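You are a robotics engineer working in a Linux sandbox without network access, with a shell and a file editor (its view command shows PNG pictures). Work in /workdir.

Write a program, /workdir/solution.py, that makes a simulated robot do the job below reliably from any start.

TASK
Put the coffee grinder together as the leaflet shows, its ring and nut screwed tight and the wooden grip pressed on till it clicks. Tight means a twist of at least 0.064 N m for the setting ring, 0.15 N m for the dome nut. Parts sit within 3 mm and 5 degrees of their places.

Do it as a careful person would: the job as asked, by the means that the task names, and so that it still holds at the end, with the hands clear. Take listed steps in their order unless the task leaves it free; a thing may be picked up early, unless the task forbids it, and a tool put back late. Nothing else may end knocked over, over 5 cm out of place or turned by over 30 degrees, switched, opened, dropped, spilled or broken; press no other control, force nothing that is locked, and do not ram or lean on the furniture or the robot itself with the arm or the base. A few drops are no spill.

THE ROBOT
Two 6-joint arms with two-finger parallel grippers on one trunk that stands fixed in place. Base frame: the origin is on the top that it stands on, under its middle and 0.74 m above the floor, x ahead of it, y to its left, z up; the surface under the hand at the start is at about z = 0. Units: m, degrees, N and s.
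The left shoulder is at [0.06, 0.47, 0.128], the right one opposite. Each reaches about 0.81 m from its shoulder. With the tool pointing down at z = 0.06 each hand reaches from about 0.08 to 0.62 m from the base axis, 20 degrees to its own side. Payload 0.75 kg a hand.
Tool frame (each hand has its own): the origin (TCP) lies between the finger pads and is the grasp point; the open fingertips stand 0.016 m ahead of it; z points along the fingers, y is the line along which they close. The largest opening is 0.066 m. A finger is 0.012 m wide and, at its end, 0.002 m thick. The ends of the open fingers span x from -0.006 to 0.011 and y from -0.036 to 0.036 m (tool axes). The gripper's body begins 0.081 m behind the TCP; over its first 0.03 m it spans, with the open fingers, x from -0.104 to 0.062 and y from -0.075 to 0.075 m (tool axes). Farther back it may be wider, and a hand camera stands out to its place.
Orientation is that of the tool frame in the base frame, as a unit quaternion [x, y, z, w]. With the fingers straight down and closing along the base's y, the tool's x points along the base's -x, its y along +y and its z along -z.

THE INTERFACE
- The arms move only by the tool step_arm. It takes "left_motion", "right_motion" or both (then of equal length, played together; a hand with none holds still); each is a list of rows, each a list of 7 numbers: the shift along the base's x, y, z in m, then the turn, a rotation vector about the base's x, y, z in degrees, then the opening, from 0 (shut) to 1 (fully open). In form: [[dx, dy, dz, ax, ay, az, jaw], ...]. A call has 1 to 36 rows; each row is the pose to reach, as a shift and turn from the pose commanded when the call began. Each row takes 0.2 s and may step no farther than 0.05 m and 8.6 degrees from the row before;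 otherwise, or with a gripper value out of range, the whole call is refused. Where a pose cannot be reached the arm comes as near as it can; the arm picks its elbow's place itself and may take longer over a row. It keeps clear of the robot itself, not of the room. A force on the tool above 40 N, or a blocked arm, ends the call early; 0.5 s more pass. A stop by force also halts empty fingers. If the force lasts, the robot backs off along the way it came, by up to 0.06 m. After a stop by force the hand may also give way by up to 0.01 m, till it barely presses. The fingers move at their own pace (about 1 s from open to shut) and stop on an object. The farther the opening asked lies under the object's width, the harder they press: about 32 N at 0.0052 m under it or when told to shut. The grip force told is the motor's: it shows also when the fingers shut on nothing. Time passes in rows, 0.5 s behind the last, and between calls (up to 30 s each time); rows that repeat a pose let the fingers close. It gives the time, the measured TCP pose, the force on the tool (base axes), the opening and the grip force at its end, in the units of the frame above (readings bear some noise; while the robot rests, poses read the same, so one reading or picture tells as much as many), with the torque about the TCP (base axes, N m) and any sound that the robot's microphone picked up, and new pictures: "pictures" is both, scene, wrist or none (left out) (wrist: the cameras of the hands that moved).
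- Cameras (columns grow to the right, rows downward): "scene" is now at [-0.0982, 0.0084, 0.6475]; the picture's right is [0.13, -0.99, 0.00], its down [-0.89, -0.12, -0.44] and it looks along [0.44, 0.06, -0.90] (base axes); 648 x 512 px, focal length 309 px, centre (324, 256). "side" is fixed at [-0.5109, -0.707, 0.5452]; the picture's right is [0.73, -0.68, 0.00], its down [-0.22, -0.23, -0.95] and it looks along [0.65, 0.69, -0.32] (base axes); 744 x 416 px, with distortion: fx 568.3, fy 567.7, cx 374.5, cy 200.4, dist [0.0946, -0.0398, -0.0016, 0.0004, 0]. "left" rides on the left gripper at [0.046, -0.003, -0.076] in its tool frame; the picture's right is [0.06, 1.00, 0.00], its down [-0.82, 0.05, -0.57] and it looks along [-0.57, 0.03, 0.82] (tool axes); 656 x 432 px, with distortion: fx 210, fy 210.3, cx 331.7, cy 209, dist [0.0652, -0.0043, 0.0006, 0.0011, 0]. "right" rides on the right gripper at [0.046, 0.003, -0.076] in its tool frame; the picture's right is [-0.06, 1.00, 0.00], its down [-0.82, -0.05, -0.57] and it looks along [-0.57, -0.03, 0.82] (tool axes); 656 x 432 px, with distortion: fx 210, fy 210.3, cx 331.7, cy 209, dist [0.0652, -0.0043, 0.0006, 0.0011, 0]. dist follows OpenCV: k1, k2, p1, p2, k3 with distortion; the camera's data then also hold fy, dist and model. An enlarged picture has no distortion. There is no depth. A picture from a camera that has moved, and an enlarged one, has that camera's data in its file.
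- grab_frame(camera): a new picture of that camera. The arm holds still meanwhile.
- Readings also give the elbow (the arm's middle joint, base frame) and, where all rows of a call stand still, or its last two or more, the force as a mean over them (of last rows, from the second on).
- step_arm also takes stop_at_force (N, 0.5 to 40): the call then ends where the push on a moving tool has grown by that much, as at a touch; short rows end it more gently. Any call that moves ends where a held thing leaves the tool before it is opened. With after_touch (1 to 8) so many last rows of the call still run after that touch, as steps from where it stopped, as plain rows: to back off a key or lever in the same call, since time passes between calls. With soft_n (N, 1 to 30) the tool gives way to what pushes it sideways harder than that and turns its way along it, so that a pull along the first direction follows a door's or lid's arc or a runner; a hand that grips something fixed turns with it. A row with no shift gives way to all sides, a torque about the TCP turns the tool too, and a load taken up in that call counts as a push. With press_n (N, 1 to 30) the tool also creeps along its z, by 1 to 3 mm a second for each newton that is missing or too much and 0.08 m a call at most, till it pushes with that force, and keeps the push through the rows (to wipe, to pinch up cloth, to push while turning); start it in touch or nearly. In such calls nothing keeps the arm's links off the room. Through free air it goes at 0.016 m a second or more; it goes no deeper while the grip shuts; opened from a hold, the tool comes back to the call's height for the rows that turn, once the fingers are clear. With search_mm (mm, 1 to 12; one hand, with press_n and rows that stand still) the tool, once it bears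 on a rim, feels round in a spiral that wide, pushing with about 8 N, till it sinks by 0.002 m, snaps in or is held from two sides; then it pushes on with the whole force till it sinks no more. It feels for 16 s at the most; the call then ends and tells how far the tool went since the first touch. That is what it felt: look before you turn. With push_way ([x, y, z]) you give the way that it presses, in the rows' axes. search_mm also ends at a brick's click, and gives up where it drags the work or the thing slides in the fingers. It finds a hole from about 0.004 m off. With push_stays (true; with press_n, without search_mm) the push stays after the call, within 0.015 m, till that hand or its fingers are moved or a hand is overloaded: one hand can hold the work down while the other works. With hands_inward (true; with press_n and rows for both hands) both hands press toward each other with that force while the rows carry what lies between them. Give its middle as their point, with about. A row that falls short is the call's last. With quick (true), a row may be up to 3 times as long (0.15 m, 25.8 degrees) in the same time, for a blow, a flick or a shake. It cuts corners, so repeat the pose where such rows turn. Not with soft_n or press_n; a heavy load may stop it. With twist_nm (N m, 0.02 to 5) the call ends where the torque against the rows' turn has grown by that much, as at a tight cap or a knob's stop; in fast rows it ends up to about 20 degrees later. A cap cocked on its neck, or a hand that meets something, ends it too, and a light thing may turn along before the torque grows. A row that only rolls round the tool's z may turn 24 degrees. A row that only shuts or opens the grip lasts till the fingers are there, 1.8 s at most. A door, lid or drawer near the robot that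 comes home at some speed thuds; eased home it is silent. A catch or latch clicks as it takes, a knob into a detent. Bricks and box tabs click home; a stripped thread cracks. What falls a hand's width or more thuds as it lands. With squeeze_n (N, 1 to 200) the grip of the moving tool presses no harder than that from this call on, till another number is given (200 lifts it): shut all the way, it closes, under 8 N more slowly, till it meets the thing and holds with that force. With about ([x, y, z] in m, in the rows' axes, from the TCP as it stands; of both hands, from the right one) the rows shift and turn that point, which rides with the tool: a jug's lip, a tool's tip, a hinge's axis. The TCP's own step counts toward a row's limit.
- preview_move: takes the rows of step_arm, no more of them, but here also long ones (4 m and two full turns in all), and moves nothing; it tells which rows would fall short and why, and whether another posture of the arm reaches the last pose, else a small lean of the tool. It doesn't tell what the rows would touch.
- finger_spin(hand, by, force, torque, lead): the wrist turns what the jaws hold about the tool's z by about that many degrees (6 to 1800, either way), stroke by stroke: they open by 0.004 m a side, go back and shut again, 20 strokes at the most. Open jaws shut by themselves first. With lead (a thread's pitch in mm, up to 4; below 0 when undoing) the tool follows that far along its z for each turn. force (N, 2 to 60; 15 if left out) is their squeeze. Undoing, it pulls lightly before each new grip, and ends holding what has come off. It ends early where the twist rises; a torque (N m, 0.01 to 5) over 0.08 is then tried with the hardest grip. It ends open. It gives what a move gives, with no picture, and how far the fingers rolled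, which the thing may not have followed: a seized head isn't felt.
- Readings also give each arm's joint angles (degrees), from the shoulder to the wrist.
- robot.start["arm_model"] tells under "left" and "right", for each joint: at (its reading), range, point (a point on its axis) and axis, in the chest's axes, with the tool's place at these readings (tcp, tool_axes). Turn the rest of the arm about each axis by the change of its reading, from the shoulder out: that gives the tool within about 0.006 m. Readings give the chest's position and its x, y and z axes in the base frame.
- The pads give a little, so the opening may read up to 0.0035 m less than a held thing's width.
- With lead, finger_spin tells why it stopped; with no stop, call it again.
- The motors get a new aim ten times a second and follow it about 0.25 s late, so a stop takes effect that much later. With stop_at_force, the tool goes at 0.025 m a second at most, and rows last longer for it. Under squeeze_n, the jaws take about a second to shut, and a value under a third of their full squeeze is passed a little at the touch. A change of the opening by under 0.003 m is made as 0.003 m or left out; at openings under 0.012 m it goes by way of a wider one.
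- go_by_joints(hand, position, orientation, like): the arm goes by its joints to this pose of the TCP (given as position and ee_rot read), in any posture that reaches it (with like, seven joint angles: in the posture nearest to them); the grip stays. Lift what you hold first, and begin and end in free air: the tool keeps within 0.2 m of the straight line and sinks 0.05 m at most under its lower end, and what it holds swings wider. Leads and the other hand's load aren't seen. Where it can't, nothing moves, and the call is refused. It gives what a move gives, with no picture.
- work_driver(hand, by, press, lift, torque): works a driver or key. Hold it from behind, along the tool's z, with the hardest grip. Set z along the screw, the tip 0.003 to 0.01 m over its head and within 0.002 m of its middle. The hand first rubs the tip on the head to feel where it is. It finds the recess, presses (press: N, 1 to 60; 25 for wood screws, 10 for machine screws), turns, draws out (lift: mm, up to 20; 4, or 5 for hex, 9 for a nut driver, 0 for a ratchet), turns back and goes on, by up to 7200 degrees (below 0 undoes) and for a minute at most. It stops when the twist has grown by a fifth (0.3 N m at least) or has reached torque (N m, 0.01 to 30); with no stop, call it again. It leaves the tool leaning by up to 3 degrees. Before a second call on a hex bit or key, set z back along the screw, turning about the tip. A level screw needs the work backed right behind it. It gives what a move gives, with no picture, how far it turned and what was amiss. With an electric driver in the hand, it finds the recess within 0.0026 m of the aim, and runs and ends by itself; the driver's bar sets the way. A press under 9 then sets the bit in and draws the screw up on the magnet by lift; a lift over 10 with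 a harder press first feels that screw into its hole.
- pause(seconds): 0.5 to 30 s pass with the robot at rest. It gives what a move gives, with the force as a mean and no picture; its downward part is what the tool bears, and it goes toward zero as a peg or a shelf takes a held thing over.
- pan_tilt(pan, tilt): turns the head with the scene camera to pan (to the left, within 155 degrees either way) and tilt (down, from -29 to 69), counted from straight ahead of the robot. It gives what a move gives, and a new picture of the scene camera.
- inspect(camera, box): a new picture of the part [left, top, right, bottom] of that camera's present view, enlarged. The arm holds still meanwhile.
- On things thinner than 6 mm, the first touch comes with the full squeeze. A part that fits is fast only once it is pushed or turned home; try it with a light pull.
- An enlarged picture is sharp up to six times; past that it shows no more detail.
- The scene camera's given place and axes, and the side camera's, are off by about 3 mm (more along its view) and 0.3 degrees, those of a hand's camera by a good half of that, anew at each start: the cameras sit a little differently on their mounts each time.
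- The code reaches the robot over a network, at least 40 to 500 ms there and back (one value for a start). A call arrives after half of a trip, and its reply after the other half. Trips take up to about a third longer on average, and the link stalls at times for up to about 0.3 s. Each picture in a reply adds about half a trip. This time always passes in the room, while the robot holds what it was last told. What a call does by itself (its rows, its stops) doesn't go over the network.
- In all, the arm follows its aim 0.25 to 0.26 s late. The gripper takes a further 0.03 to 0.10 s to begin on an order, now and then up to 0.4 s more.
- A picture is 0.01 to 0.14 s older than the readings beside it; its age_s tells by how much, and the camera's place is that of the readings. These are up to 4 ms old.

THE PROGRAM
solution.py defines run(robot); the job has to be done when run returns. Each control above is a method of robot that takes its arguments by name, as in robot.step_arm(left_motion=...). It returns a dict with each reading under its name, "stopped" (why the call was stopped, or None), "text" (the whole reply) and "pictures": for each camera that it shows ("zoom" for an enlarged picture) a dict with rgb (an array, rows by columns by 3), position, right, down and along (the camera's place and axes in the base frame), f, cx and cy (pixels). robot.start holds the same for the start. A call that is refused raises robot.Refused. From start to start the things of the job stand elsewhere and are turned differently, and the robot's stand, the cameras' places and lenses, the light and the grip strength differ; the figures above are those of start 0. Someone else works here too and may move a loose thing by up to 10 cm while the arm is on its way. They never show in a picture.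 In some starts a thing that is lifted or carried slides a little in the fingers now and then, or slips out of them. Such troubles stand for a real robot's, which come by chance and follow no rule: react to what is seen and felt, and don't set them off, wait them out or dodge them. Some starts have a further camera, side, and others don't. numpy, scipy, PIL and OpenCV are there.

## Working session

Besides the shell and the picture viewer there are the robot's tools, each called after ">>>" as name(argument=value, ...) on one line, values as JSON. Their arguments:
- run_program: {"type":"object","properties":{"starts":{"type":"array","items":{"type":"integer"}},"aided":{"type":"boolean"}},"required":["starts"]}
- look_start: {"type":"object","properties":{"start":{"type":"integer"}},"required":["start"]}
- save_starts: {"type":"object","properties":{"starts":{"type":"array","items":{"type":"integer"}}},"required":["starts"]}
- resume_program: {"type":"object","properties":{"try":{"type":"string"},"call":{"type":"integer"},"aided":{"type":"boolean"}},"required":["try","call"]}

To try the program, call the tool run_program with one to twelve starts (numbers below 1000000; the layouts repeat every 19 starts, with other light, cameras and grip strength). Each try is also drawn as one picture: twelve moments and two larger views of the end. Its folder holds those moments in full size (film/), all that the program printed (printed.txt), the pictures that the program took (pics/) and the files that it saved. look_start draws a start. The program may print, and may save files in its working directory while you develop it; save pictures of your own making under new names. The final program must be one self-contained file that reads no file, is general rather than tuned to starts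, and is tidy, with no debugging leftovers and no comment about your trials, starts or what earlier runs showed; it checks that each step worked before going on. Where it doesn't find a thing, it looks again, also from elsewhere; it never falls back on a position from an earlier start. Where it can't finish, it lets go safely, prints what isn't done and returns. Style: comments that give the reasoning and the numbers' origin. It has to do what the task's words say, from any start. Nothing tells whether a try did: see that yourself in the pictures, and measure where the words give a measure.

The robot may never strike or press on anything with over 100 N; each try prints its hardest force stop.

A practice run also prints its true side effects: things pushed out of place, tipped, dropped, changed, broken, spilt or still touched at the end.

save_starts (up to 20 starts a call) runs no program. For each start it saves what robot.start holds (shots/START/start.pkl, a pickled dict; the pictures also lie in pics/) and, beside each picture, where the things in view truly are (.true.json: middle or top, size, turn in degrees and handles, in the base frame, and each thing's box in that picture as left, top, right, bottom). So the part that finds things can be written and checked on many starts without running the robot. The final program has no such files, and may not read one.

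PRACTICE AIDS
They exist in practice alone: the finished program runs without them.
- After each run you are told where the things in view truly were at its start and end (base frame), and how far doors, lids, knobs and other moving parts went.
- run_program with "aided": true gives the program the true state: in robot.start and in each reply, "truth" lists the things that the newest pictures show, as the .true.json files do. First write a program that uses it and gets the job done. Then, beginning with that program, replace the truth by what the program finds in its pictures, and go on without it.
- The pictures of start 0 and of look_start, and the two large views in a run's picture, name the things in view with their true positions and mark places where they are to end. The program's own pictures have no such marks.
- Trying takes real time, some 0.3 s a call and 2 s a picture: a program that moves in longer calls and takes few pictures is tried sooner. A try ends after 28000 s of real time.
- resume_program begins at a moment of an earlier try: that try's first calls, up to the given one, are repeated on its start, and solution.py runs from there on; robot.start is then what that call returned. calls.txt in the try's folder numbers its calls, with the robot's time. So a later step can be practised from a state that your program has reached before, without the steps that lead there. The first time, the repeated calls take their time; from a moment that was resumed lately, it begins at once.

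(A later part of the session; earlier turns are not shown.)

```bash
cd /workdir/dev; cat src/40_belief.py src/50_arm.py
```

```text
# ---------------------------------------------------------------------------------------------
# What is known, and how well
# ---------------------------------------------------------------------------------------------

class Noting(dict):
    """Values that note which of them are read."""

    def __init__(self, values):
        super().__init__(values)
        self.read = set()

    def __getitem__(self, key):
        self.read.add(key)
        return super().__getitem__(key)


class Belief:
    """An extended Kalman filter over named poses and six-vectors. The parts, the cameras' mounts and
    the arms' errors are all in it, so each picture of a part also calibrates the arm that took it."""

    def __init__(self):
        self.values, self.slots, self.cov = {}, {}, np.zeros((0, 0))

    def put(self, key, value, cov):
        if key not in self.slots:
            self.slots[key] = slice(len(self.cov), len(self.cov) + 6)
            self.cov = np.pad(self.cov, (0, 6))
        slot = self.slots[key]
        self.values[key] = value
        self.cov[slot, :] = self.cov[:, slot] = 0
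        self.cov[slot, slot] = cov

    def loosen(self, key, cov, pivot=(0, 0, 0)):
        """Adds doubt to a pose; its turns are about a point of the thing itself."""
        lever = np.eye(6)
        lever[:3, 3:] = np.cross(np.eye(3), self.values[key][:3, :3] @ pivot)
        self.cov[self.slots[key], self.slots[key]] += lever @ cov @ lever.T

    @staticmethod
    def moved(value, step):
        return nudged(value, step) if value.ndim == 2 else value + step

    def linear(self, function):
        """The pose that the function makes of the values, and how it changes with them."""
        values = Noting(self.values)
        frame, slope = function(values), np.zeros((6, len(self.cov)))
        for key in values.read:
            steps = [function({**self.values, key: self.moved(self.values[key], step)}) for step in np.eye(6) * 1e-4]
            slope[:, self.slots[key]] = np.transpose([gap(frame, step) for step in steps]) / 1e-4
        return frame, slope

    def expect(self, function):
        frame, slope = self.linear(function)
        return frame, slope @ self.cov @ slope.T

    def derive(self, key, function):
        """Replaces a pose by a function of the values, as when a part changes hands."""
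        frame, slope = self.linear(function)
        slot, shared = self.slots[key], slope @ self.cov
        self.values[key] = frame
        self.cov[slot, :], self.cov[:, slot] = shared, shared.T
        self.cov[slot, slot] = shared @ slope.T

    def learn(self, function, seen, told, pull=np.zeros(6), slop=np.zeros((6, 6))):
        """Takes in that the function's pose is near the one seen, with the inverse covariance told.
        The pull is the likelihood's gradient there, and the slop what the function leaves out."""
        before, change = self.values, np.zeros(len(self.cov))
        for _ in range(3):
            frame, slope = self.linear(function)
            gain = self.cov @ slope.T @ np.linalg.inv(np.eye(6) + told @ (slope @ self.cov @ slope.T + slop))
            change = gain @ (told @ (gap(frame, seen) + slope @ change) + pull)
            self.values = {key: self.moved(value, change[self.slots[key]]) for key, value in before.items()}
        self.cov = self.cov - gain @ told @ slope @ self.cov
        self.cov = (self.cov + self.cov.T) / 2
# ---------------------------------------------------------------------------------------------
# The arms
# ---------------------------------------------------------------------------------------------

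# Link lengths (m) and joint ranges from the arm model. The ranges are cut by a few degrees,
# since the aims lead the joints. The robot refuses to swing a shoulder inward beyond 77 degrees.
UPPER_ARM, FOREARM, HAND = np.array([0.06, 0, 0.3]), 0.3, 0.1997
LOWEST, HIGHEST = rad([-100, -45, 20, -170, 8, -162]), rad([76.3, 66, 172, 170, 120, 162])
FOLDED = rad([-14.5, 89.3, 0, 105.2])  # the middle joints when the hand is high and near its shoulder
WIDEST = 0.066
GRIP_POINT = np.array([0.0025, 0, 0.0145])  # in the tool frame, just behind the middle of the fingertips
CAMERA_PLACE = {'left': (0.0465, -0.0028, -0.0761), 'right': (0.0464, 0.0028, -0.0761)}


class Trouble(Exception):
    """A step didn't go as planned."""


def hand_at(point, facing, lean=0.0):
    """The tool's pose with the fingertips at a point, pointing down but leaning the way it faces.
    The hand's camera is at its back and looks that way."""
    axes = rz(facing) @ ry(np.pi - lean)
    return pose(point - axes @ GRIP_POINT, axes)


@functools.cache
def hand_balls(opening):
    """The hand as balls (x, y, z, radius) in the tool frame."""
    balls = []
    for z in (16, 10, 2, -8, -20, -34, -48, -62, -76):
        corners = finger_section(z, opening)
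        for x, y, _ in np.r_[corners, (corners[::2] + corners[1::2]) / 2]:
            balls += [(x, y, z, 0.04 * (16 - z)), (x, -y, z, 0.04 * (16 - z))]
    balls += [(x, y, -96, 20) for x in (-20, 20) for y in range(-63, 64, 21)]  # the rail
    balls += [(x, y, -100, 24) for x in (-85, -60, -35) for y in (-10, 10)] + [(-75, 0, -135, 30)]  # the bracket
    balls += [(46, 0, -84, 23)] + [(0, 0, z, 42) for z in (-130, -165, -200)]  # the camera and the wrist
    return np.array(balls) * MM


class Arm:
    """One arm. Its joints are read with errors of several degrees, which the belief learns; poses here are true ones."""

    def __init__(self, cell, name):
        self.cell, self.name, self.side = cell, name, -1 if name == 'left' else 1
        self.shoulder = np.array([0.06, -0.47 * self.side, 0.128])
        self.command, self.command_known = self.reading(), False
        self.opening, self.load = WIDEST, None
        self.trim, self.trim_doubt = np.zeros((6, 2)), np.tile(np.diag(rad([0.15, 0.1]) ** 2), (6, 1, 1))
        camera = Picture(cell.robot.start['pictures'][name]).pose
        self.mount = pose(CAMERA_PLACE[name], (inv(self.reading()) @ camera)[:3, :3])
        self.picture_offsets = [gap(camera @ inv(self.mount), self.reading())]
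        cell.belief.put(name + ' joints', np.zeros(6), np.diag(rad([0.5, 0.5, 0.5, 2.5, 3, 2.5]) ** 2))
        cell.belief.put(name + ' base', np.eye(4), spread([9, 9, 4], 0.05))
        cell.belief.put(name + ' camera', self.mount, spread(1.7, 0.2))

    def __repr__(self):
        return self.name + ' hand'

    # Kinematics

    def links(self, q):
        """The elbow's place and the tool's pose."""
        heading = rz(self.side * q[0])
        elbow = self.shoulder + heading @ ry(q[1]) @ UPPER_ARM
        forearm = heading @ ry(q[1] + q[2])
        axes = forearm @ rz(self.side * q[3]) @ ry(q[4]) @ rz(self.side * q[5])
        return elbow, pose(elbow + FOREARM * forearm[:, 2] + HAND * axes[:, 2], axes)

    def solve(self, frame):
        """The joint angles for a pose, with the elbow up. Out of reach the arm is stretched."""
        wrist = frame[:3, 3] - HAND * frame[:3, 2] - self.shoulder
        upper, crook = norm(UPPER_ARM), np.arctan2(UPPER_ARM[0], UPPER_ARM[2])
        bend = np.arccos(np.clip((wrist @ wrist - upper ** 2 - FOREARM ** 2) / (2 * upper * FOREARM), -1, 1))
        rise = np.arctan2(norm(wrist[:2]), wrist[2]) - np.arctan2(FOREARM * np.sin(bend), upper + FOREARM * np.cos(bend))
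        rest = (rz(bearing(wrist)) @ ry(rise + bend)).T @ frame[:3, :3]
        return np.array([self.side * bearing(wrist), rise - crook, bend + crook, self.side * bearing(rest[:2, 2]),
                         np.arccos(np.clip(rest[2, 2], -1, 1)), self.side * np.arctan2(rest[2, 1], -rest[2, 0])])

    def reading(self):
        now = self.cell.readings
        return pose(now[self.name + '_position'], Rotation.from_quat(now[self.name + '_ee_rot']).as_matrix())

    def joints(self):
        return self.solve(self.reading())

    def width(self):
        return self.cell.readings[self.name + '_grip_width']

    def tool(self, q=None, values=None):
        values = self.cell.belief.values if values is None else values
        q = self.joints() if q is None else q
        return values[self.name + ' base'] @ self.links(q + values[self.name + ' joints'])[1]

    def joints_for(self, frame):
        values = self.cell.belief.values
        return self.solve(inv(values[self.name + ' base']) @ frame) - values[self.name + ' joints']

    def reaches(self, frame):
        q = self.joints_for(frame)
        return bool(np.all((q > LOWEST) & (q < HIGHEST)))

    def balls(self, q, opening, load=None):
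        """The forearm, the hand and what it holds (a part and its pose in the hand) as balls in the room."""
        balls = hand_balls(round(opening, 3))
        if load:
            balls = np.r_[balls, np.column_stack([apply(load[1], load[0].hull), np.zeros(len(load[0].hull))])]
        tool, elbow = self.tool(q), self.links(q)[0]
        forearm = np.linspace(apply(tool, (0, 0, -HAND)), elbow, 7)[1:]
        return np.r_[np.column_stack([apply(tool, balls[:, :3]), balls[:, 3]]), np.column_stack([forearm, np.full(6, 0.032)])]

    def carried(self):
        return (self.load, self.cell.belief.values[self.load]) if self.load else None

    # Motion

    def lag(self, q, ways):
        """How far each joint comes to rest from its aim after moving up (1), down (-1) or not at all.
        Sag and friction grow with the weight on the shoulder and the elbow; the trim is learned on the way."""
        out = 0.06 * np.cos(q[1]) + 0.3 * np.sin(q[1]) + 0.3 * np.sin(q[1] + q[2])
        fore = 0.3 * np.sin(q[1] + q[2])
        sag = rad([0, 0.33 + 1.95 * out, 1.3 * fore, 0, 0, 0])
        friction = rad([0.18, 0.17 + 1.95 * out, 0.12 + 1.1 * fore, 0.17, 0.28, 0.25])
        return sag + self.trim[:, 0] - ways * (friction + self.trim[:, 1])

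    def send(self, frames, **options):
        """Commands the poses in turn. Tells whether the arm went through them all."""
        dense = [self.command]
        for frame in frames:
            start, step = dense[-1], gap(dense[-1], frame)
            count = int(max(norm(step[:3]) / 0.048, norm(step[3:]) / rad(8.4))) + 1
            dense += [nudged(start, step * (k + 1) / count) for k in range(count)]
        for first in range(1, len(dense), 21):  # less than half a turn in one call
            chunk = dense[first:first + 21]
            steps = [gap(self.command, frame) for frame in chunk]
            rows = [[*step[:3].tolist(), *deg(step[3:]).tolist(), float(self.opening / WIDEST)] for step in steps]
            reply = self.cell.call('step_arm', **{self.name + '_motion': rows}, **options)
            self.command = chunk[-1]
            if self.load and self.width() < self.load.width / 3:
                self.command, self.command_known, part = self.reading(), False, self.load
                self.cell.lose(part)
                raise Trouble(f'the {part} has slipped out of the fingers')
            if reply['stopped'] or 'out of reach' in reply['text']:
                self.command, self.command_known = self.reading(), False
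                return False
            if 'press_n' in options:
                self.command, self.command_known = self.reading(), False
        return True

    def follow(self, path, free=True, **options):
        """Takes the joints along a path, each aim leading its joint by the lag. At the end the aims
        go to where the joints carry no friction, or they would creep on."""
        start = at = self.joints()
        ways, aims = np.zeros(6), []
        for q in path:
            moves = np.abs(q - at) > rad(0.05)
            ways, at = np.where(moves, np.sign(q - at), ways), np.where(moves, q, at)
            aims.append(at - self.lag(at, ways))
        aims += [aims[-1]] * 2 + [at - self.lag(at, 0)]
        done = self.send([self.links(q)[1] for q in aims], **options)
        self.trim_doubt += np.diag(rad([0.02, 0.015]) ** 2) * (1 + 30 * np.abs(at - start)[1:3].sum())
        if done and free:
            # A Kalman step for each joint that was to move; every move also ends 0.12 degrees off at random.
            slope = np.column_stack([np.abs(ways), -ways])
            shared = np.einsum('jab,jb->ja', self.trim_doubt, slope)
            gain = shared / (np.sum(shared * slope, axis=1, keepdims=True) + rad(0.12) ** 2)
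            self.trim += gain * np.clip(self.joints() - at, -rad(0.8), rad(0.8))[:, None]
            self.trim_doubt -= gain[:, :, None] * shared[:, None]
        return done

    def line(self, frame, speed=0.1, **options):
        """Goes straight to a pose."""
        start = self.tool()
        step = gap(start, frame)
        count = int(max(norm(step[:3]) / (0.2 * speed), norm(step[3:]) / rad(6))) + 1
        path = [self.joints_for(nudged(start, step * (k + 1) / count)) for k in range(count)]
        if np.any(np.abs(np.diff([self.joints()] + path, axis=0)) > rad(40)) or np.any((path < LOWEST - rad(5)) | (path > HIGHEST + rad([0.7, 3, 3, 3, 3, 3]))):
            raise Trouble(f'the {self} cannot go straight there')
        return self.follow(path, **options)

    def miss(self, frame, point=GRIP_POINT):
        """How far a point of the tool is from where it would be at the given pose."""
        return apply(self.tool(), point) - apply(frame, point)

    def settle(self, frame, within, point=GRIP_POINT, height=1.5 * MM, tries=6):
        """Every move ends about half a millimetre off at random, so it is repeated till it is good."""
        for _ in range(tries):
            miss = self.miss(frame, point)
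            if norm(miss[:2]) < within and abs(miss[2]) < height and norm(gap(self.tool(), frame)[3:]) < rad(0.8):
                return True
            if not self.line(frame):
                raise Trouble(f'the {self} met something')
        return False

    def grip(self, opening, squeeze=200):
        self.opening = float(np.clip(opening, 0, WIDEST))
        self.send([self.command] * 2, squeeze_n=squeeze)
        self.trim_doubt[1:3, 0, 0] += rad(0.15) ** 2  # the load may change

    def roll(self):
        return self.side * self.joints()[5]

    def turn(self, angle, **options):
        """Rolls the last joint alone, so that the hand stays where it is."""
        count = int(abs(angle) / rad(7)) + 1
        return self.send([self.command @ pose(axes=rz(each)) for each in np.linspace(0, angle, count + 1)[1:]] + [self.command @ pose(axes=rz(angle))], **options)

    def bears(self):
        """The upward force on the tool."""
        return self.cell.readings[self.name + '_contact_force'][2]

    def twist(self):
        """The torque against a clockwise turn, as the motors tell it."""
        return -np.dot(self.cell.readings[self.name + '_wrist_torque'], self.reading()[:3, 2])

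    def resume(self):
        """After a stop the commanded pose isn't known well; a move by joints sets it anew."""
        if not self.command_known:
            q = self.joints()
            frame = self.links(q - self.lag(q, 0))[1]
            like = deg(np.insert(q, 2, 0)).tolist()
            try:
                self.cell.call('go_by_joints', hand=self.name, position=frame[:3, 3].tolist(),
                               orientation=Rotation.from_matrix(frame[:3, :3]).as_quat().tolist(), like=like)
                self.command, self.command_known = frame, True
            except self.cell.robot.Refused:
                pass

    # Finding a way

    def room(self, path):
        """The least distance to anything at each of the joint angles."""
        opening = max(self.width(), self.opening)
        return self.cell.distance(np.array([self.balls(q, opening, self.carried()) for q in path]), (self,))

    def raised(self, q, height, bow):
        """Joint angles that lift the tool to a height, drawn in as far as that takes. It rises
        straight (0), or in a bow toward the shoulder (1) or away from the grinder (2)."""
        frame, corners = self.tool(q), [q]
        inward = unit((self.shoulder - frame[:3, 3]) * (1, 1, 0))
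        if bow:
            frame = shifted(frame, 0.05 * (inward if bow == 1 else unit((frame - self.cell.frame_of(BODY))[:3, 3] * (1, 1, 0))))
        rise = max(height - frame[2, 3], 0)
        for up in np.linspace(0, rise, int(np.ceil(rise / 0.075)) + 1)[1:]:
            frames = (shifted(frame, UP * up + inward * back) for back in np.arange(0, 0.3, 0.03))
            corners += [self.joints_for(each) for each in itertools.islice(filter(self.reaches, frames), 1)]
        return corners

    def between(self, corners):
        """Joint angles along the corners, in steps that fit a row."""
        path = []
        for a, b in zip(corners, corners[1:]):
            marks = [self.links(q)[1] for q in np.linspace(a, b, 7)]
            steps = np.array([gap(*pair) for pair in zip(marks, marks[1:])])
            count = int(6 * max(norm(steps[:, :3], axis=1).max() / 0.042, norm(steps[:, 3:], axis=1).max() / rad(8))) + 1
            path += list(np.linspace(a, b, count + 1)[1:]) if np.abs(a - b).max() > 1e-6 else []
        return path or [corners[-1]]

    def way_to(self, goal):
        """The lowest way that keeps 25 mm from everything, or else the widest. Near its ends it may be as tight as they are."""
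        start = self.joints()
        ends = self.room([start, goal])
        places = [self.tool(q)[:3, 3] for q in (start, goal)]
        options = []
        for bow, height, route in itertools.product(range(2 + (BODY in self.cell.carriers)), (0, *np.arange(0.1, 0.4, 0.04)), range(3)):
            up, down = self.raised(start, height, bow), self.raised(goal, height, bow)[::-1]
            far, near = sorted((up[-1], down[0]), key=lambda q: -q[1])
            # Straight across, or swinging round at the shorter reach, or folded up as when parked.
            across = [[], [np.r_[far[0], near[1:]]], [np.r_[q[0], FOLDED, q[5]] for q in (up[-1], down[0])]][route]
            path = self.between(up + across + down)
            checks = np.array([q for pair in zip([start] + path, path) for q in np.linspace(*pair, 3)[1:]])
            passed = np.array([self.tool(q)[:3, 3] for q in checks])
            needed = np.min([end - 3 * MM + 0.08 * norm(passed - place, axis=1) for end, place in zip(ends, places)], axis=0)
            room = self.room(checks)
            options.append((np.min(room - np.minimum(needed, 0.025)), room.min(), path))
            if options[-1][0] >= 0:
                break
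        spare, least, path = max(options, key=lambda option: option[0])
        if spare < -0.012 and least < 0.004:
            raise Trouble(f'the {self} finds no free way')
        return path

    def travel(self, frame, opening=None):
        """Goes to a pose through free air."""
        if not self.reaches(frame):
            raise Trouble(f'the {self} does not reach there')
        self.resume()
        if opening is not None:
            self.opening = min(opening, WIDEST)
        path = self.way_to(self.joints_for(frame))
        before = path[-2] if len(path) > 1 else self.joints()
        if not self.follow(path[:-1] + [before + (path[-1] - before) * share for share in (0.6, 0.9, 1)]):
            raise Trouble(f'the {self} was stopped on its way')

    def park(self):
        """Swings the hand out to its own side, where it hides nothing from the head."""
        frame = self.tool(np.r_[rad(-50), FOLDED, 0])
        if norm(self.miss(frame)) > 0.05:
            self.travel(frame)
```

```bash
cd /workdir/dev; cat src/60_cell.py src/70_hands.py
```

```text
# ---------------------------------------------------------------------------------------------
# The table, and looking at it
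# ---------------------------------------------------------------------------------------------

# The robot's own bulk: the head's mast, which leans back, and the foot of each arm.
ROBOT_BLOCKS = np.array([post(54, 0, 35), post(40, 35, 80), post(26, 80, 200, x=-15), post(28, 200, 330, x=-45)]
                        + [b for y in (470, -470) for b in (post(100, 0, 20, 60, y), post(72, 20, 175, 60, y), block(-140, 0, y - 55, y + 55, 0, 75))])
TABLE = 'table'


def block_distance(points, blocks):
    """From points to the nearest of the blocks; negative inside."""
    beyond = np.abs(points[..., None, :] - blocks[:, :3]) - blocks[:, 3:6]
    flat = beyond[..., :2] + blocks[:, 6:]
    flat = norm(np.maximum(flat, 0), axis=-1) + np.minimum(flat.max(axis=-1), 0) - blocks[:, 6]
    return (np.hypot(np.maximum(flat, 0), np.maximum(beyond[..., 2], 0)) + np.minimum(np.maximum(flat, beyond[..., 2]), 0)).min(axis=-1)


class Cell:
    """The robot with what it knows of its table."""

    def __init__(self, robot):
        self.robot, self.readings, self.belief = robot, robot.start, Belief()
        self.belief.put('scene camera', np.eye(4), spread([2, 2, 4], 0.3))
        self.lenses = {name: {key: value for key, value in data.items() if key != 'rgb'} | {'size': np.array(data['rgb'].shape[1::-1])}
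                       for name, data in robot.start['pictures'].items()}
        self.head = Picture(robot.start['pictures']['scene']).pose
        self.left, self.right = self.arms = Arm(self, 'left'), Arm(self, 'right')
        self.carriers = {}  # for each part that has been found: the arm or part that its pose is counted from, or None
        self.lost = {*PARTS, BOARD}
        self.clutter = np.zeros((0, 7))
        self.failed = []  # grasps that went wrong, as (part, arm, the tool's axes on the part)
        self.snaps, self.fresh = 0, True

    def call(self, name, **arguments):
        reply = getattr(self.robot, name)(**arguments)
        self.snaps += 'snap' in reply['text']
        self.fresh = 'left_position' in reply
        if self.fresh:
            self.readings = reply
        return reply

    # Where things are

    def frame_of(self, thing, values=None, joints=None):
        """The pose of a part, of an arm's tool or, for None, of the room."""
        values = self.belief.values if values is None else values
        if thing is None:
            return np.eye(4)
        if thing in self.arms:
            return thing.tool((joints or {}).get(thing), values)
        return self.frame_of(self.carriers[thing], values, joints) @ values[thing]

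    def note(self, part, frame, doubt):
        self.carriers[part] = None
        self.lost.discard(part)
        self.belief.put(part, frame, doubt)

    def lose(self, part):
        self.hand_over(part, None, spread(3, 3))
        self.lost.add(part)

    def things(self):
        return [part for part, carrier in self.carriers.items() if part not in self.lost and carrier not in self.lost]

    def mounted(self):
        return [part for part in PARTS if self.carriers.get(part) is BODY]

    def hand_over(self, part, carrier, doubt):
        """From now on the part rides with the carrier. The doubt, in the room's axes, is what the change adds."""
        joints = {arm: arm.joints() for arm in self.arms}
        self.belief.derive(part, lambda values: inv(self.frame_of(carrier, values, joints)) @ self.frame_of(part, values, joints))
        self.carriers[part] = carrier
        both = np.kron(np.eye(2), self.frame_of(carrier)[:3, :3])
        self.belief.loosen(part, both.T @ doubt @ both, part.hold)
        for arm in self.arms:
            arm.load = next((held for held, by in self.carriers.items() if by is arm), None)

    def presume(self, part, frame, shift, turn):
        """Takes in that the part is near a pose on its carrier, within so many mm (where it is held) and degrees."""
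        self.belief.learn(lambda values: values[part] @ pose(part.hold), frame @ pose(part.hold), np.linalg.inv(spread(shift, turn)))

    @contextlib.contextmanager
    def supposing(self, part, frame):
        """For planning as if a loose part stood elsewhere."""
        real = self.belief.values
        self.belief.values = {**real, part: frame}
        try:
            yield
        finally:
            self.belief.values = real

    def distance(self, balls, without):
        """For each set of balls the least distance to the table, the things on it and the robot."""
        points, radii = balls[..., :3], balls[..., 3]
        low, high = points.min(axis=(0, 1)) - 0.08, points.max(axis=(0, 1)) + 0.08
        near = np.all((self.clutter[:, :3] + self.clutter[:, 3:6] > low) & (self.clutter[:, :3] - self.clutter[:, 3:6] < high), axis=1)
        least = block_distance(points, np.r_[ROBOT_BLOCKS, self.clutter[near]])
        if TABLE not in without:
            least = np.minimum(least, points[..., 2])
        for part in self.things():
            frame, carrier = self.frame_of(part), self.carriers[part]
            middle = apply(frame, part.shape.middle)
            if part not in without and not (carrier in self.arms and carrier in without) and norm(middle - np.clip(middle, low, high)) < part.shape.reach:
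                least = np.minimum(least, block_distance(apply(inv(frame), points), part.blocks))
        for other in self.arms:
            if other not in without:
                theirs = other.balls(other.joints(), other.width())
                theirs = theirs[np.all((theirs[:, :3] > low) & (theirs[:, :3] < high), axis=1)][::-1][:120]
                if len(theirs):
                    least = np.minimum(least, (norm(points[..., None, :] - theirs[:, :3], axis=-1) - theirs[:, 3]).min(axis=-1))
        return (least - radii).min(axis=-1)

    # Looking

    def eye(self, arm, picture=None):
        """A camera's true pose as a function of the belief's values: the head's, or that on an arm."""
        if arm is None:
            given = picture.pose if picture else self.head
            return lambda values: given @ values['scene camera']
        q = self.joints_at(arm, picture)[arm]
        return lambda values: arm.tool(q, values) @ values[arm.name + ' camera']

    def joints_at(self, arm, picture):
        """Both arms' joints when a picture was taken. A hand's camera tells its arm's pose more finely than the readings do."""
        joints = {each: each.joints() for each in self.arms}
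        if arm and picture:
            joints[arm] = arm.solve(nudged(picture.pose @ inv(arm.mount), np.median(arm.picture_offsets, axis=0)))
        return joints

    def picture(self, arm, points=None, margin=0.0):
        """A picture, enlarged to the given points of the room if there are any. None if they are out of view."""
        name = arm.name if arm else 'scene'
        fresh = self.fresh
        if points is None:
            data = self.call('grab_frame', camera=name)['pictures'][name]
        else:
            lens, seen = self.lenses[name], apply(inv(self.eye(arm)(self.belief.values)), points)
            if seen[:, 2].min() < 0.01:
                return None
            flat = seen[:, :2] / seen[:, 2:]
            flat = flat * (1 + lens.get('dist', [0])[0] * np.sum(flat ** 2, axis=1, keepdims=True))
            pixels = flat * lens['f'] + (lens['cx'], lens['cy'])
            spare = margin * lens['f'] / seen[:, 2].mean() + 2
            low, high = np.maximum(pixels.min(axis=0) - spare, 0), np.minimum(pixels.max(axis=0) + spare, lens['size'])
            if np.any(high - low < 6):
                return None
            half = lens['size'] / 2 * max(1 / 6, np.max((high - low) / lens['size']))
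            middle = np.clip((low + high) / 2, half, lens['size'] - half)
            data = self.call('inspect', camera=name, box=np.round(np.r_[middle - half, middle + half]).astype(int).tolist())['pictures']['zoom']
        picture = Picture(data)
        if arm and fresh:
            arm.picture_offsets.append(gap(picture.pose @ inv(arm.mount), arm.reading()))
        return picture

    def in_front(self, part, eye, joints):
        """What may hide the part, with its pose in the camera's frame."""
        back, others = inv(eye), []
        things = [(other.shape, self.frame_of(other, None, joints)) for other in self.things() if other is not part]
        things += [(fingers(round(arm.width(), 4)), self.frame_of(arm, None, joints)) for arm in self.arms]
        middle = apply(back @ self.frame_of(part, None, joints), part.shape.middle)
        for shape, frame in things:
            theirs = apply(back @ frame, shape.middle)
            along = np.clip(theirs @ unit(middle), 0, norm(middle) + part.shape.reach)
            if norm(theirs - along * unit(middle)) < shape.reach + part.shape.reach * along / norm(middle):
                others.append((shape, back @ frame))
        return others

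    def fit(self, arm, picture, part, least=0.45, learn=True):
        """Fits a part in a picture, as far from its expected pose as the doubt allows. Gives the share of
        its outline that was found, and learns from the fit if that is at least as given."""
        eye, joints = self.eye(arm, picture), self.joints_at(arm, picture)

        def view(values):
            return inv(eye(values)) @ self.frame_of(part, values, joints)

        expected, doubt = self.belief.expect(view)
        if picture.f[0] / norm(apply(expected, part.shape.middle)) > 7 / MM:  # finer than the shapes are known
            picture = picture.shrunk(2)
        slop = spread(0.03, 0.03) if self.carriers[part] is arm else spread(0.2, 0.1)
        doubt = doubt + slop
        others = self.in_front(part, eye(self.belief.values), joints)
        ray, axis = unit(expected[:3, 3]), expected[:3, 2]
        depth = np.sqrt(ray @ doubt[:3, :3] @ ray)
        aside = np.sqrt(max(np.trace(doubt[:3, :3]) - depth ** 2, 0) / 2)
        turn = np.sqrt(axis @ doubt[3:, 3:] @ axis)
        tilt = np.sqrt(max(np.trace(doubt[3:, 3:]) - turn ** 2, 0) / 2)
        slack = np.clip(3 * (aside + max(tilt, turn * bool(part.repeats)) * part.shape.reach), 0.7 * MM, 1.2 * MM + 0.05 * part.shape.reach)
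        starts = [expected]
        if aside > 0.4 * MM:
            depths = steps_within(2.5 * depth, 0.05 * norm(expected[:3, 3]))
            turns = steps_within(min(2.5 * turn, np.pi / part.repeats), min(rad(12), 3 * MM / norm(part.shape.size[:2] / 2))) if part.repeats else [0]
            guesses = [shifted(expected @ pose(axes=rz(angle)), ray * further) for further in depths for angle in turns]
            starts += [frame for _, frame in search(picture, part.shape, guesses, 3.5 * aside + MM, others)]
        fits = []
        for start in starts:
            frame, score, told = refine([picture], part.shape, start, expected, doubt, others, slack)
            step = gap(expected, frame)
            surprise = step @ np.linalg.solve(doubt, step)
            fits.append((score - max(surprise - 12, 0) / 100, frame, told, np.linalg.solve(doubt, step), surprise))
        score, frame, told, pull, surprise = max(fits, key=lambda item: item[0])
        self.last_fit = (arm, picture, part, frame, expected, others, score, surprise, aside)
        if learn and score >= least:
            self.belief.learn(view, frame, told, pull, slop)
        return score

    def look(self, arm, part, *more, least=0.45):
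        """Takes an enlarged picture of a part and fits it there. Tells whether it was seen."""
        frame, doubt = self.belief.expect(lambda values: inv(self.eye(arm)(values)) @ self.frame_of(part, values))
        points = np.concatenate([apply(self.frame_of(each), each.hull) for each in (part, *more)])
        picture = self.picture(arm, points, 3 * np.sqrt(np.linalg.eigvalsh(doubt[:3, :3])[-1]) + 3 * MM)
        if picture is None:
            return False
        seen = self.fit(arm, picture, part, least) >= least
        for each in more:
            self.fit(arm, picture, each)
        return seen

    def learn_mount(self, arm):
        """The fingers show where a hand's camera sits."""
        shape = fingers(arm.width(), 45)
        picture = self.picture(arm, apply(arm.tool(), shape.corners[shape.corners[:, 2] > 0]), 0.012)

        def view(values):
            return inv(values[arm.name + ' camera'])

        expected, doubt = self.belief.expect(view)
        starts = [expected] + [frame for _, frame in search(picture, shape, [expected], 6 * MM)]
        frame, score, told = max((refine([picture], shape, start, expected, doubt, slack=3 * MM) for start in starts), key=lambda fit: fit[1])
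        self.last_fit = (arm, picture, Part('fingers', [slab(0, 1, 0, 1, 0, 1)], []), frame, expected, (), score, 0, 0)
        self.last_fit[2].shape = shape
        if score > 0.5:
            self.belief.learn(view, frame, told, np.linalg.solve(doubt, gap(expected, frame)), spread(0.2, 0.05))


def steps_within(limit, step):
    count = int(limit / step + 0.5)
    return np.arange(-count, count + 1) * step
# ---------------------------------------------------------------------------------------------
# Taking and leaving
# ---------------------------------------------------------------------------------------------

SPARE, LOOSE = 0.016, 0.010  # how much wider than a part the fingers open to take it, and to let it go
LEANS = (0, 15, -15, 30, -30, 45)
KEEP_OUT = 0.105  # a hand needs this much room from the grinder's axis to take something off the table


def backed(frame, distance):
    return shifted(frame, -distance * frame[:3, 2])


def burden(cell, arm, frames, opening, without=()):
    """How awkward it is for the hand to be at these poses: near things, or near the end of a joint's
    range. Infinite where it can't be."""
    path = []
    for frame in frames:
        path.append(arm.joints_for(frame))
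        if np.any((path[-1] < LOWEST) | (path[-1] > HIGHEST)):
            return np.inf
    room = cell.distance(np.array([arm.balls(q, min(opening, WIDEST)) for q in path]), (TABLE, *cell.arms, *without))
    spare = np.minimum(path - LOWEST, HIGHEST - path) / rad([5, 10, 25, 10, 12, 40])
    strain = np.sum(np.maximum(1 - spare, 0) ** 2, axis=1).max() + 0.05 * abs(path[0][5])
    return strain + np.mean(np.maximum(1 - room / 0.012, 0) ** 2) * 4 if room.min() > MM else np.inf


def grasps(part):
    """Ways to take a part, the plainest first: a cost, the tool's pose on the part as the fingers shut,
    and its pose afterwards. A hand that is tipped to one side pulls the part straight between its pads."""
    for tips, lean in itertools.product(((0,), (9, -9)), rad(LEANS[:-1] if part is SHAFT else LEANS)):
        dip = max(6.1 * np.sin(lean), -4 * np.sin(lean)) * MM  # a leaning fingertip has one corner lower
        for facing, tip in itertools.product(part.facings, rad(tips)):
            held = hand_at(part.hold + UP * dip, facing, lean)
            yield abs(lean) / rad(30) + 2.5 * bool(tip), held @ pose(GRIP_POINT, rx(tip)) @ pose(-GRIP_POINT), held


def best_way(cell, part, goals, without=(), limit=np.inf):
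    """The easiest way to take a part and bring it to one of the goals, which are lists of its poses.
    Gives the arm, the grasp's two poses and the goal's key, or None."""
    frame, known = cell.frame_of(part), {}
    least, best = limit, None
    if not goals:
        return None
    for (cost, grasp, held), arm in itertools.product(grasps(part), cell.arms):
        if cost >= least:
            break
        picks = [shifted(frame @ grasp, UP * up) for up in (0.002, 0.015, 0.03 + part.height - part.hold[2])]
        cost += sum(failure[:2] == (part, arm) and norm(rotvec(failure[2].T @ grasp[:3, :3])) < rad(25) for failure in cell.failed)
        cost += burden(cell, arm, picks, part.width + SPARE, (part, *without))
        for key, goal in goals.items():
            if cost >= least:
                break
            puts = [each @ held for each in goal]
            same = (arm, *np.round(puts[0].ravel(), 3))  # a round part comes to the same pose in many ways
            if same not in known:
                known[same] = burden(cell, arm, puts, part.width + LOOSE, (part, *without))
            if cost + known[same] < least:
                least, best = cost + known[same], (arm, (grasp, held), key)
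    return best


def make_way(cell, *busy):
    for arm in cell.arms:
        if arm not in busy:
            arm.park()


def close_on(cell, arm, part, grasp, held):
    """Comes down on a part from above, looking twice on the way, and shuts the fingers."""
    def aim(up):
        return shifted(cell.frame_of(part) @ grasp, UP * up)

    above = max(apply(cell.frame_of(part), part.hull)[:, 2].max() - apply(aim(0), GRIP_POINT)[2], 0.01)
    make_way(cell, arm)
    cell.failed.append((part, arm, grasp[:3, :3]))  # should the part be needed again, another grasp is tried first
    arm.travel(aim(above + 0.03), part.width + SPARE)
    cell.belief.loosen(part, spread([1.5, 1.5, 0], [0, 0, 2 if part is BODY else 7]))
    for up in (above + 0.008, 2 * MM):
        if not cell.look(arm, part, least=0.4):
            cell.lose(part)
            raise Trouble(f'the {part} is not where it was')
        if not arm.line(aim(up), speed=0.06):
            raise Trouble(f'the {arm} met something over the {part}')
    arm.settle(aim(0), 1.5 * MM, height=1.2 * MM)
    arm.grip(0)
    if abs(arm.width() - part.width + 1.5 * MM) > 5 * MM:
        arm.grip(part.width + SPARE)
        arm.line(aim(above + 0.03))
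        cell.lose(part)
        raise Trouble(f'the fingers missed the {part}')
    cell.hand_over(part, arm, spread([1, 1, 0.7], [2, 2, 4]))
    cell.belief.loosen(part, spread(0, [deg(norm(gap(grasp, held)[3:])), 0, 0]), part.hold)
    cell.presume(part, inv(held), [9, 0.4, 9], [1.5, 9, 9])  # the fingers centre what they take


def see_load(cell, arm):
    """Sees how the part lies in the hand. It may have slid and turned between the pads."""
    for shift, turn in ((1.3, [0.7, 2.5, 1.5]), (3, [1, 7, 6])):
        cell.belief.loosen(arm.load, spread([shift, 0.2, shift], turn), arm.load.hold)
        if cell.look(arm, arm.load, least=0.4):
            return True
    return False


def lift_clear(cell, arm):
    """Lifts the load off any peg, socket or shaft that it is on."""
    frame = cell.frame_of(arm.load)
    on_grinder = norm((frame - cell.frame_of(BODY))[:2, 3]) < 0.1 and frame[2, 3] > 0.05
    arm.line(shifted(arm.tool(), UP * max(grinder_top(cell) + 0.01 - frame[2, 3] if on_grinder else 0.032, 0)), speed=0.05, free=not on_grinder)


def take(cell, arm, part, grasp):
    close_on(cell, arm, part, *grasp)
    lift_clear(cell, arm)
    see_load(cell, arm)


def grinder_top(cell):
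    return max(cell.frame_of(part)[2, 3] + part.height for part in (BODY, *cell.mounted()))


def lower(cell, arm, aim, floor):
    """Lowers the load in short strides till it bears on something. The arm is soft, so a stride
    presses with a few newtons only; in free air it trails by up to 4 mm and reads up to 4 N.
    aim(up) is the tool's pose with the load that high over its place. Gives the height reached."""
    def height():
        return (arm.tool() @ cell.belief.values[arm.load] - aim(0) @ cell.belief.values[arm.load])[2, 3]

    up = height()
    while up > floor:
        up = max(up - 0.005, floor)
        arm.line(aim(up), speed=0.03, free=False)
        if height() - up > 0.005 or height() - up > 0.002 and arm.bears() > 6.5:
            break
    return height()


def let_go(cell, arm, carrier, clear):
    """Opens the fingers and lifts their tips to a height."""
    cell.hand_over(arm.load, carrier, spread([0.7, 0.7, 1], 1.5))
    arm.grip(arm.width() + LOOSE)
    arm.line(shifted(arm.tool(), UP * max(clear - apply(arm.tool(), GRIP_POINT)[2], 0.02)), speed=0.07)


def footprint(blocks, frame=np.eye(4)):
    """Blocks as upright rods that fill them: x, y, the top's height and the radius."""
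    rods = []
    for x, y, z, a, b, h, r in blocks:
        grid = [np.linspace(r - half, half - r, int((half - r) / 0.008) + 1 + (half > r)) for half in (a, b)]
        rods += [(x + u, y + v, z + h, r) for u, v in itertools.product(*grid)]
    rods = np.array(rods)
    return np.column_stack([apply(frame, rods[:, :3]), rods[:, 3]])


def footprints(cell):
    """Those of all that stands on the table, with the robot and the clutter under the key None."""
    loose = [part for part in cell.things() if cell.carriers[part] is None]
    return {None: footprint(np.r_[ROBOT_BLOCKS, cell.clutter])} | {part: footprint(part.blocks, cell.frame_of(part)) for part in loose}


def free_spots(cell, part, bodies=()):
    """Places on the table with room around the part, clear of the grinder's poses, the handiest first."""
    rods = np.concatenate([rods for thing, rods in footprints(cell).items() if thing is not part])
    radius = norm((part.hull - part.shape.middle)[:, :2], axis=1).max()
    spots = []
    for x, y in itertools.product(np.arange(0.08, 0.5, 0.02), np.arange(-0.3, 0.56, 0.02)):
        room = np.min(np.hypot(rods[:, 0] - x, rods[:, 1] - y) - rods[:, 3] - 0.3 * rods[:, 2]) - radius
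        apart = min(norm(body[:2, 3] - (x, y)) for body in (cell.frame_of(BODY), *bodies)) - radius
        near, far = sorted(norm(arm.shoulder[:2] - (x, y)) for arm in cell.arms)
        if room > 0.004 and apart > KEEP_OUT and 0.2 < near < 0.55:
            tight = max(0.04 - room, 0) * 6 + max(0.015 - room, 0) * 30 + max(KEEP_OUT + 0.02 - apart, 0) * 10
            spots.append((tight + max(far - 0.56, 0) + norm(cell.frame_of(part)[:2, 3] - (x, y)) / 2, x, y))
    return [np.array([x, y, 0]) for _, x, y in sorted(spots)]


def set_down(cell, arm, frame):
    """Puts the load on the table, or the shaft, which can't stand by itself, into its socket."""
    part = arm.load
    deep = 0.02 * (part is SHAFT)

    def aim(up):
        return shifted(frame, UP * up) @ inv(cell.belief.values[part])

    arm.travel(aim(deep + 0.03))
    see_load(cell, arm)
    arm.line(aim(deep + 0.008), speed=0.06)
    if deep:
        arm.settle(aim(deep + 0.008), MM, cell.belief.values[part][:3, 3])
    lower(cell, arm, aim, -3 * MM)
    let_go(cell, arm, None, frame[2, 3] + part.height + 0.025)
    now = cell.frame_of(part)
    cell.presume(part, pose((*now[:2, 3], frame[2, 3]), rz(yaw_of(now))), [9, 9, 0.3], [0.2, 0.2, 9])
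    if not cell.look(arm, part, least=0.4):
        cell.lose(part)
        raise Trouble(f'the {part} did not stay where it was put')


def stood(part, spot, yaw):
    return pose(spot - rz(yaw) @ part.shape.middle * (1, 1, 0), rz(yaw))


def on_table(part, spot, yaws):
    return {yaw: [shifted(stood(part, spot, yaw), UP * up) for up in (0.002, 0.03)] for yaw in yaws}


def move_aside(cell, part, goals, bodies=()):
    """Stands a part on a free spot from which it can be brought to one of the goals. If the body is yet
    to be slid, that spot is clear of the given poses, and any such spot does at a pinch."""
    spots = free_spots(cell, part, bodies)
    for choosy, spot in itertools.product((True, False)[:1 + bool(bodies)], spots[:30] + spots[30:150:3]):
        yaws = np.arange(0, 2 * np.pi, np.pi / 6)
        if not best_way(cell, part, on_table(part, spot, yaws)):
            continue
        if choosy:
            with cell.supposing(BODY, bodies[-1] if bodies else cell.frame_of(BODY)):
                good = [yaw for yaw in (yaws if part.repeats else yaws[:1]) if could_bring(cell, part, stood(part, spot, yaw), goals)]
            yaws = yaws if good and not part.repeats else good
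        way = best_way(cell, part, on_table(part, spot, yaws))
        if way:
            arm, grasp, yaw = way
            take(cell, arm, part, grasp)
            return set_down(cell, arm, stood(part, spot, yaw))
    raise Trouble(f'neither hand can move the {part}')


def could_bring(cell, part, frame, goals):
    with cell.supposing(part, frame):
        return best_way(cell, part, goals, limit=4) is not None


def fetch(cell, part, goals):
    """Takes a part so that it can be brought to one of the goals, by way of the table if need be.
    Gives the arm and the goal's key."""
    for _ in range(2):
        way = best_way(cell, part, goals)
        if way:
            take(cell, way[0], part, way[1])
            return way[0], way[2]
        move_aside(cell, part, goals)
    raise Trouble(f'neither hand can bring the {part} to its place')
```

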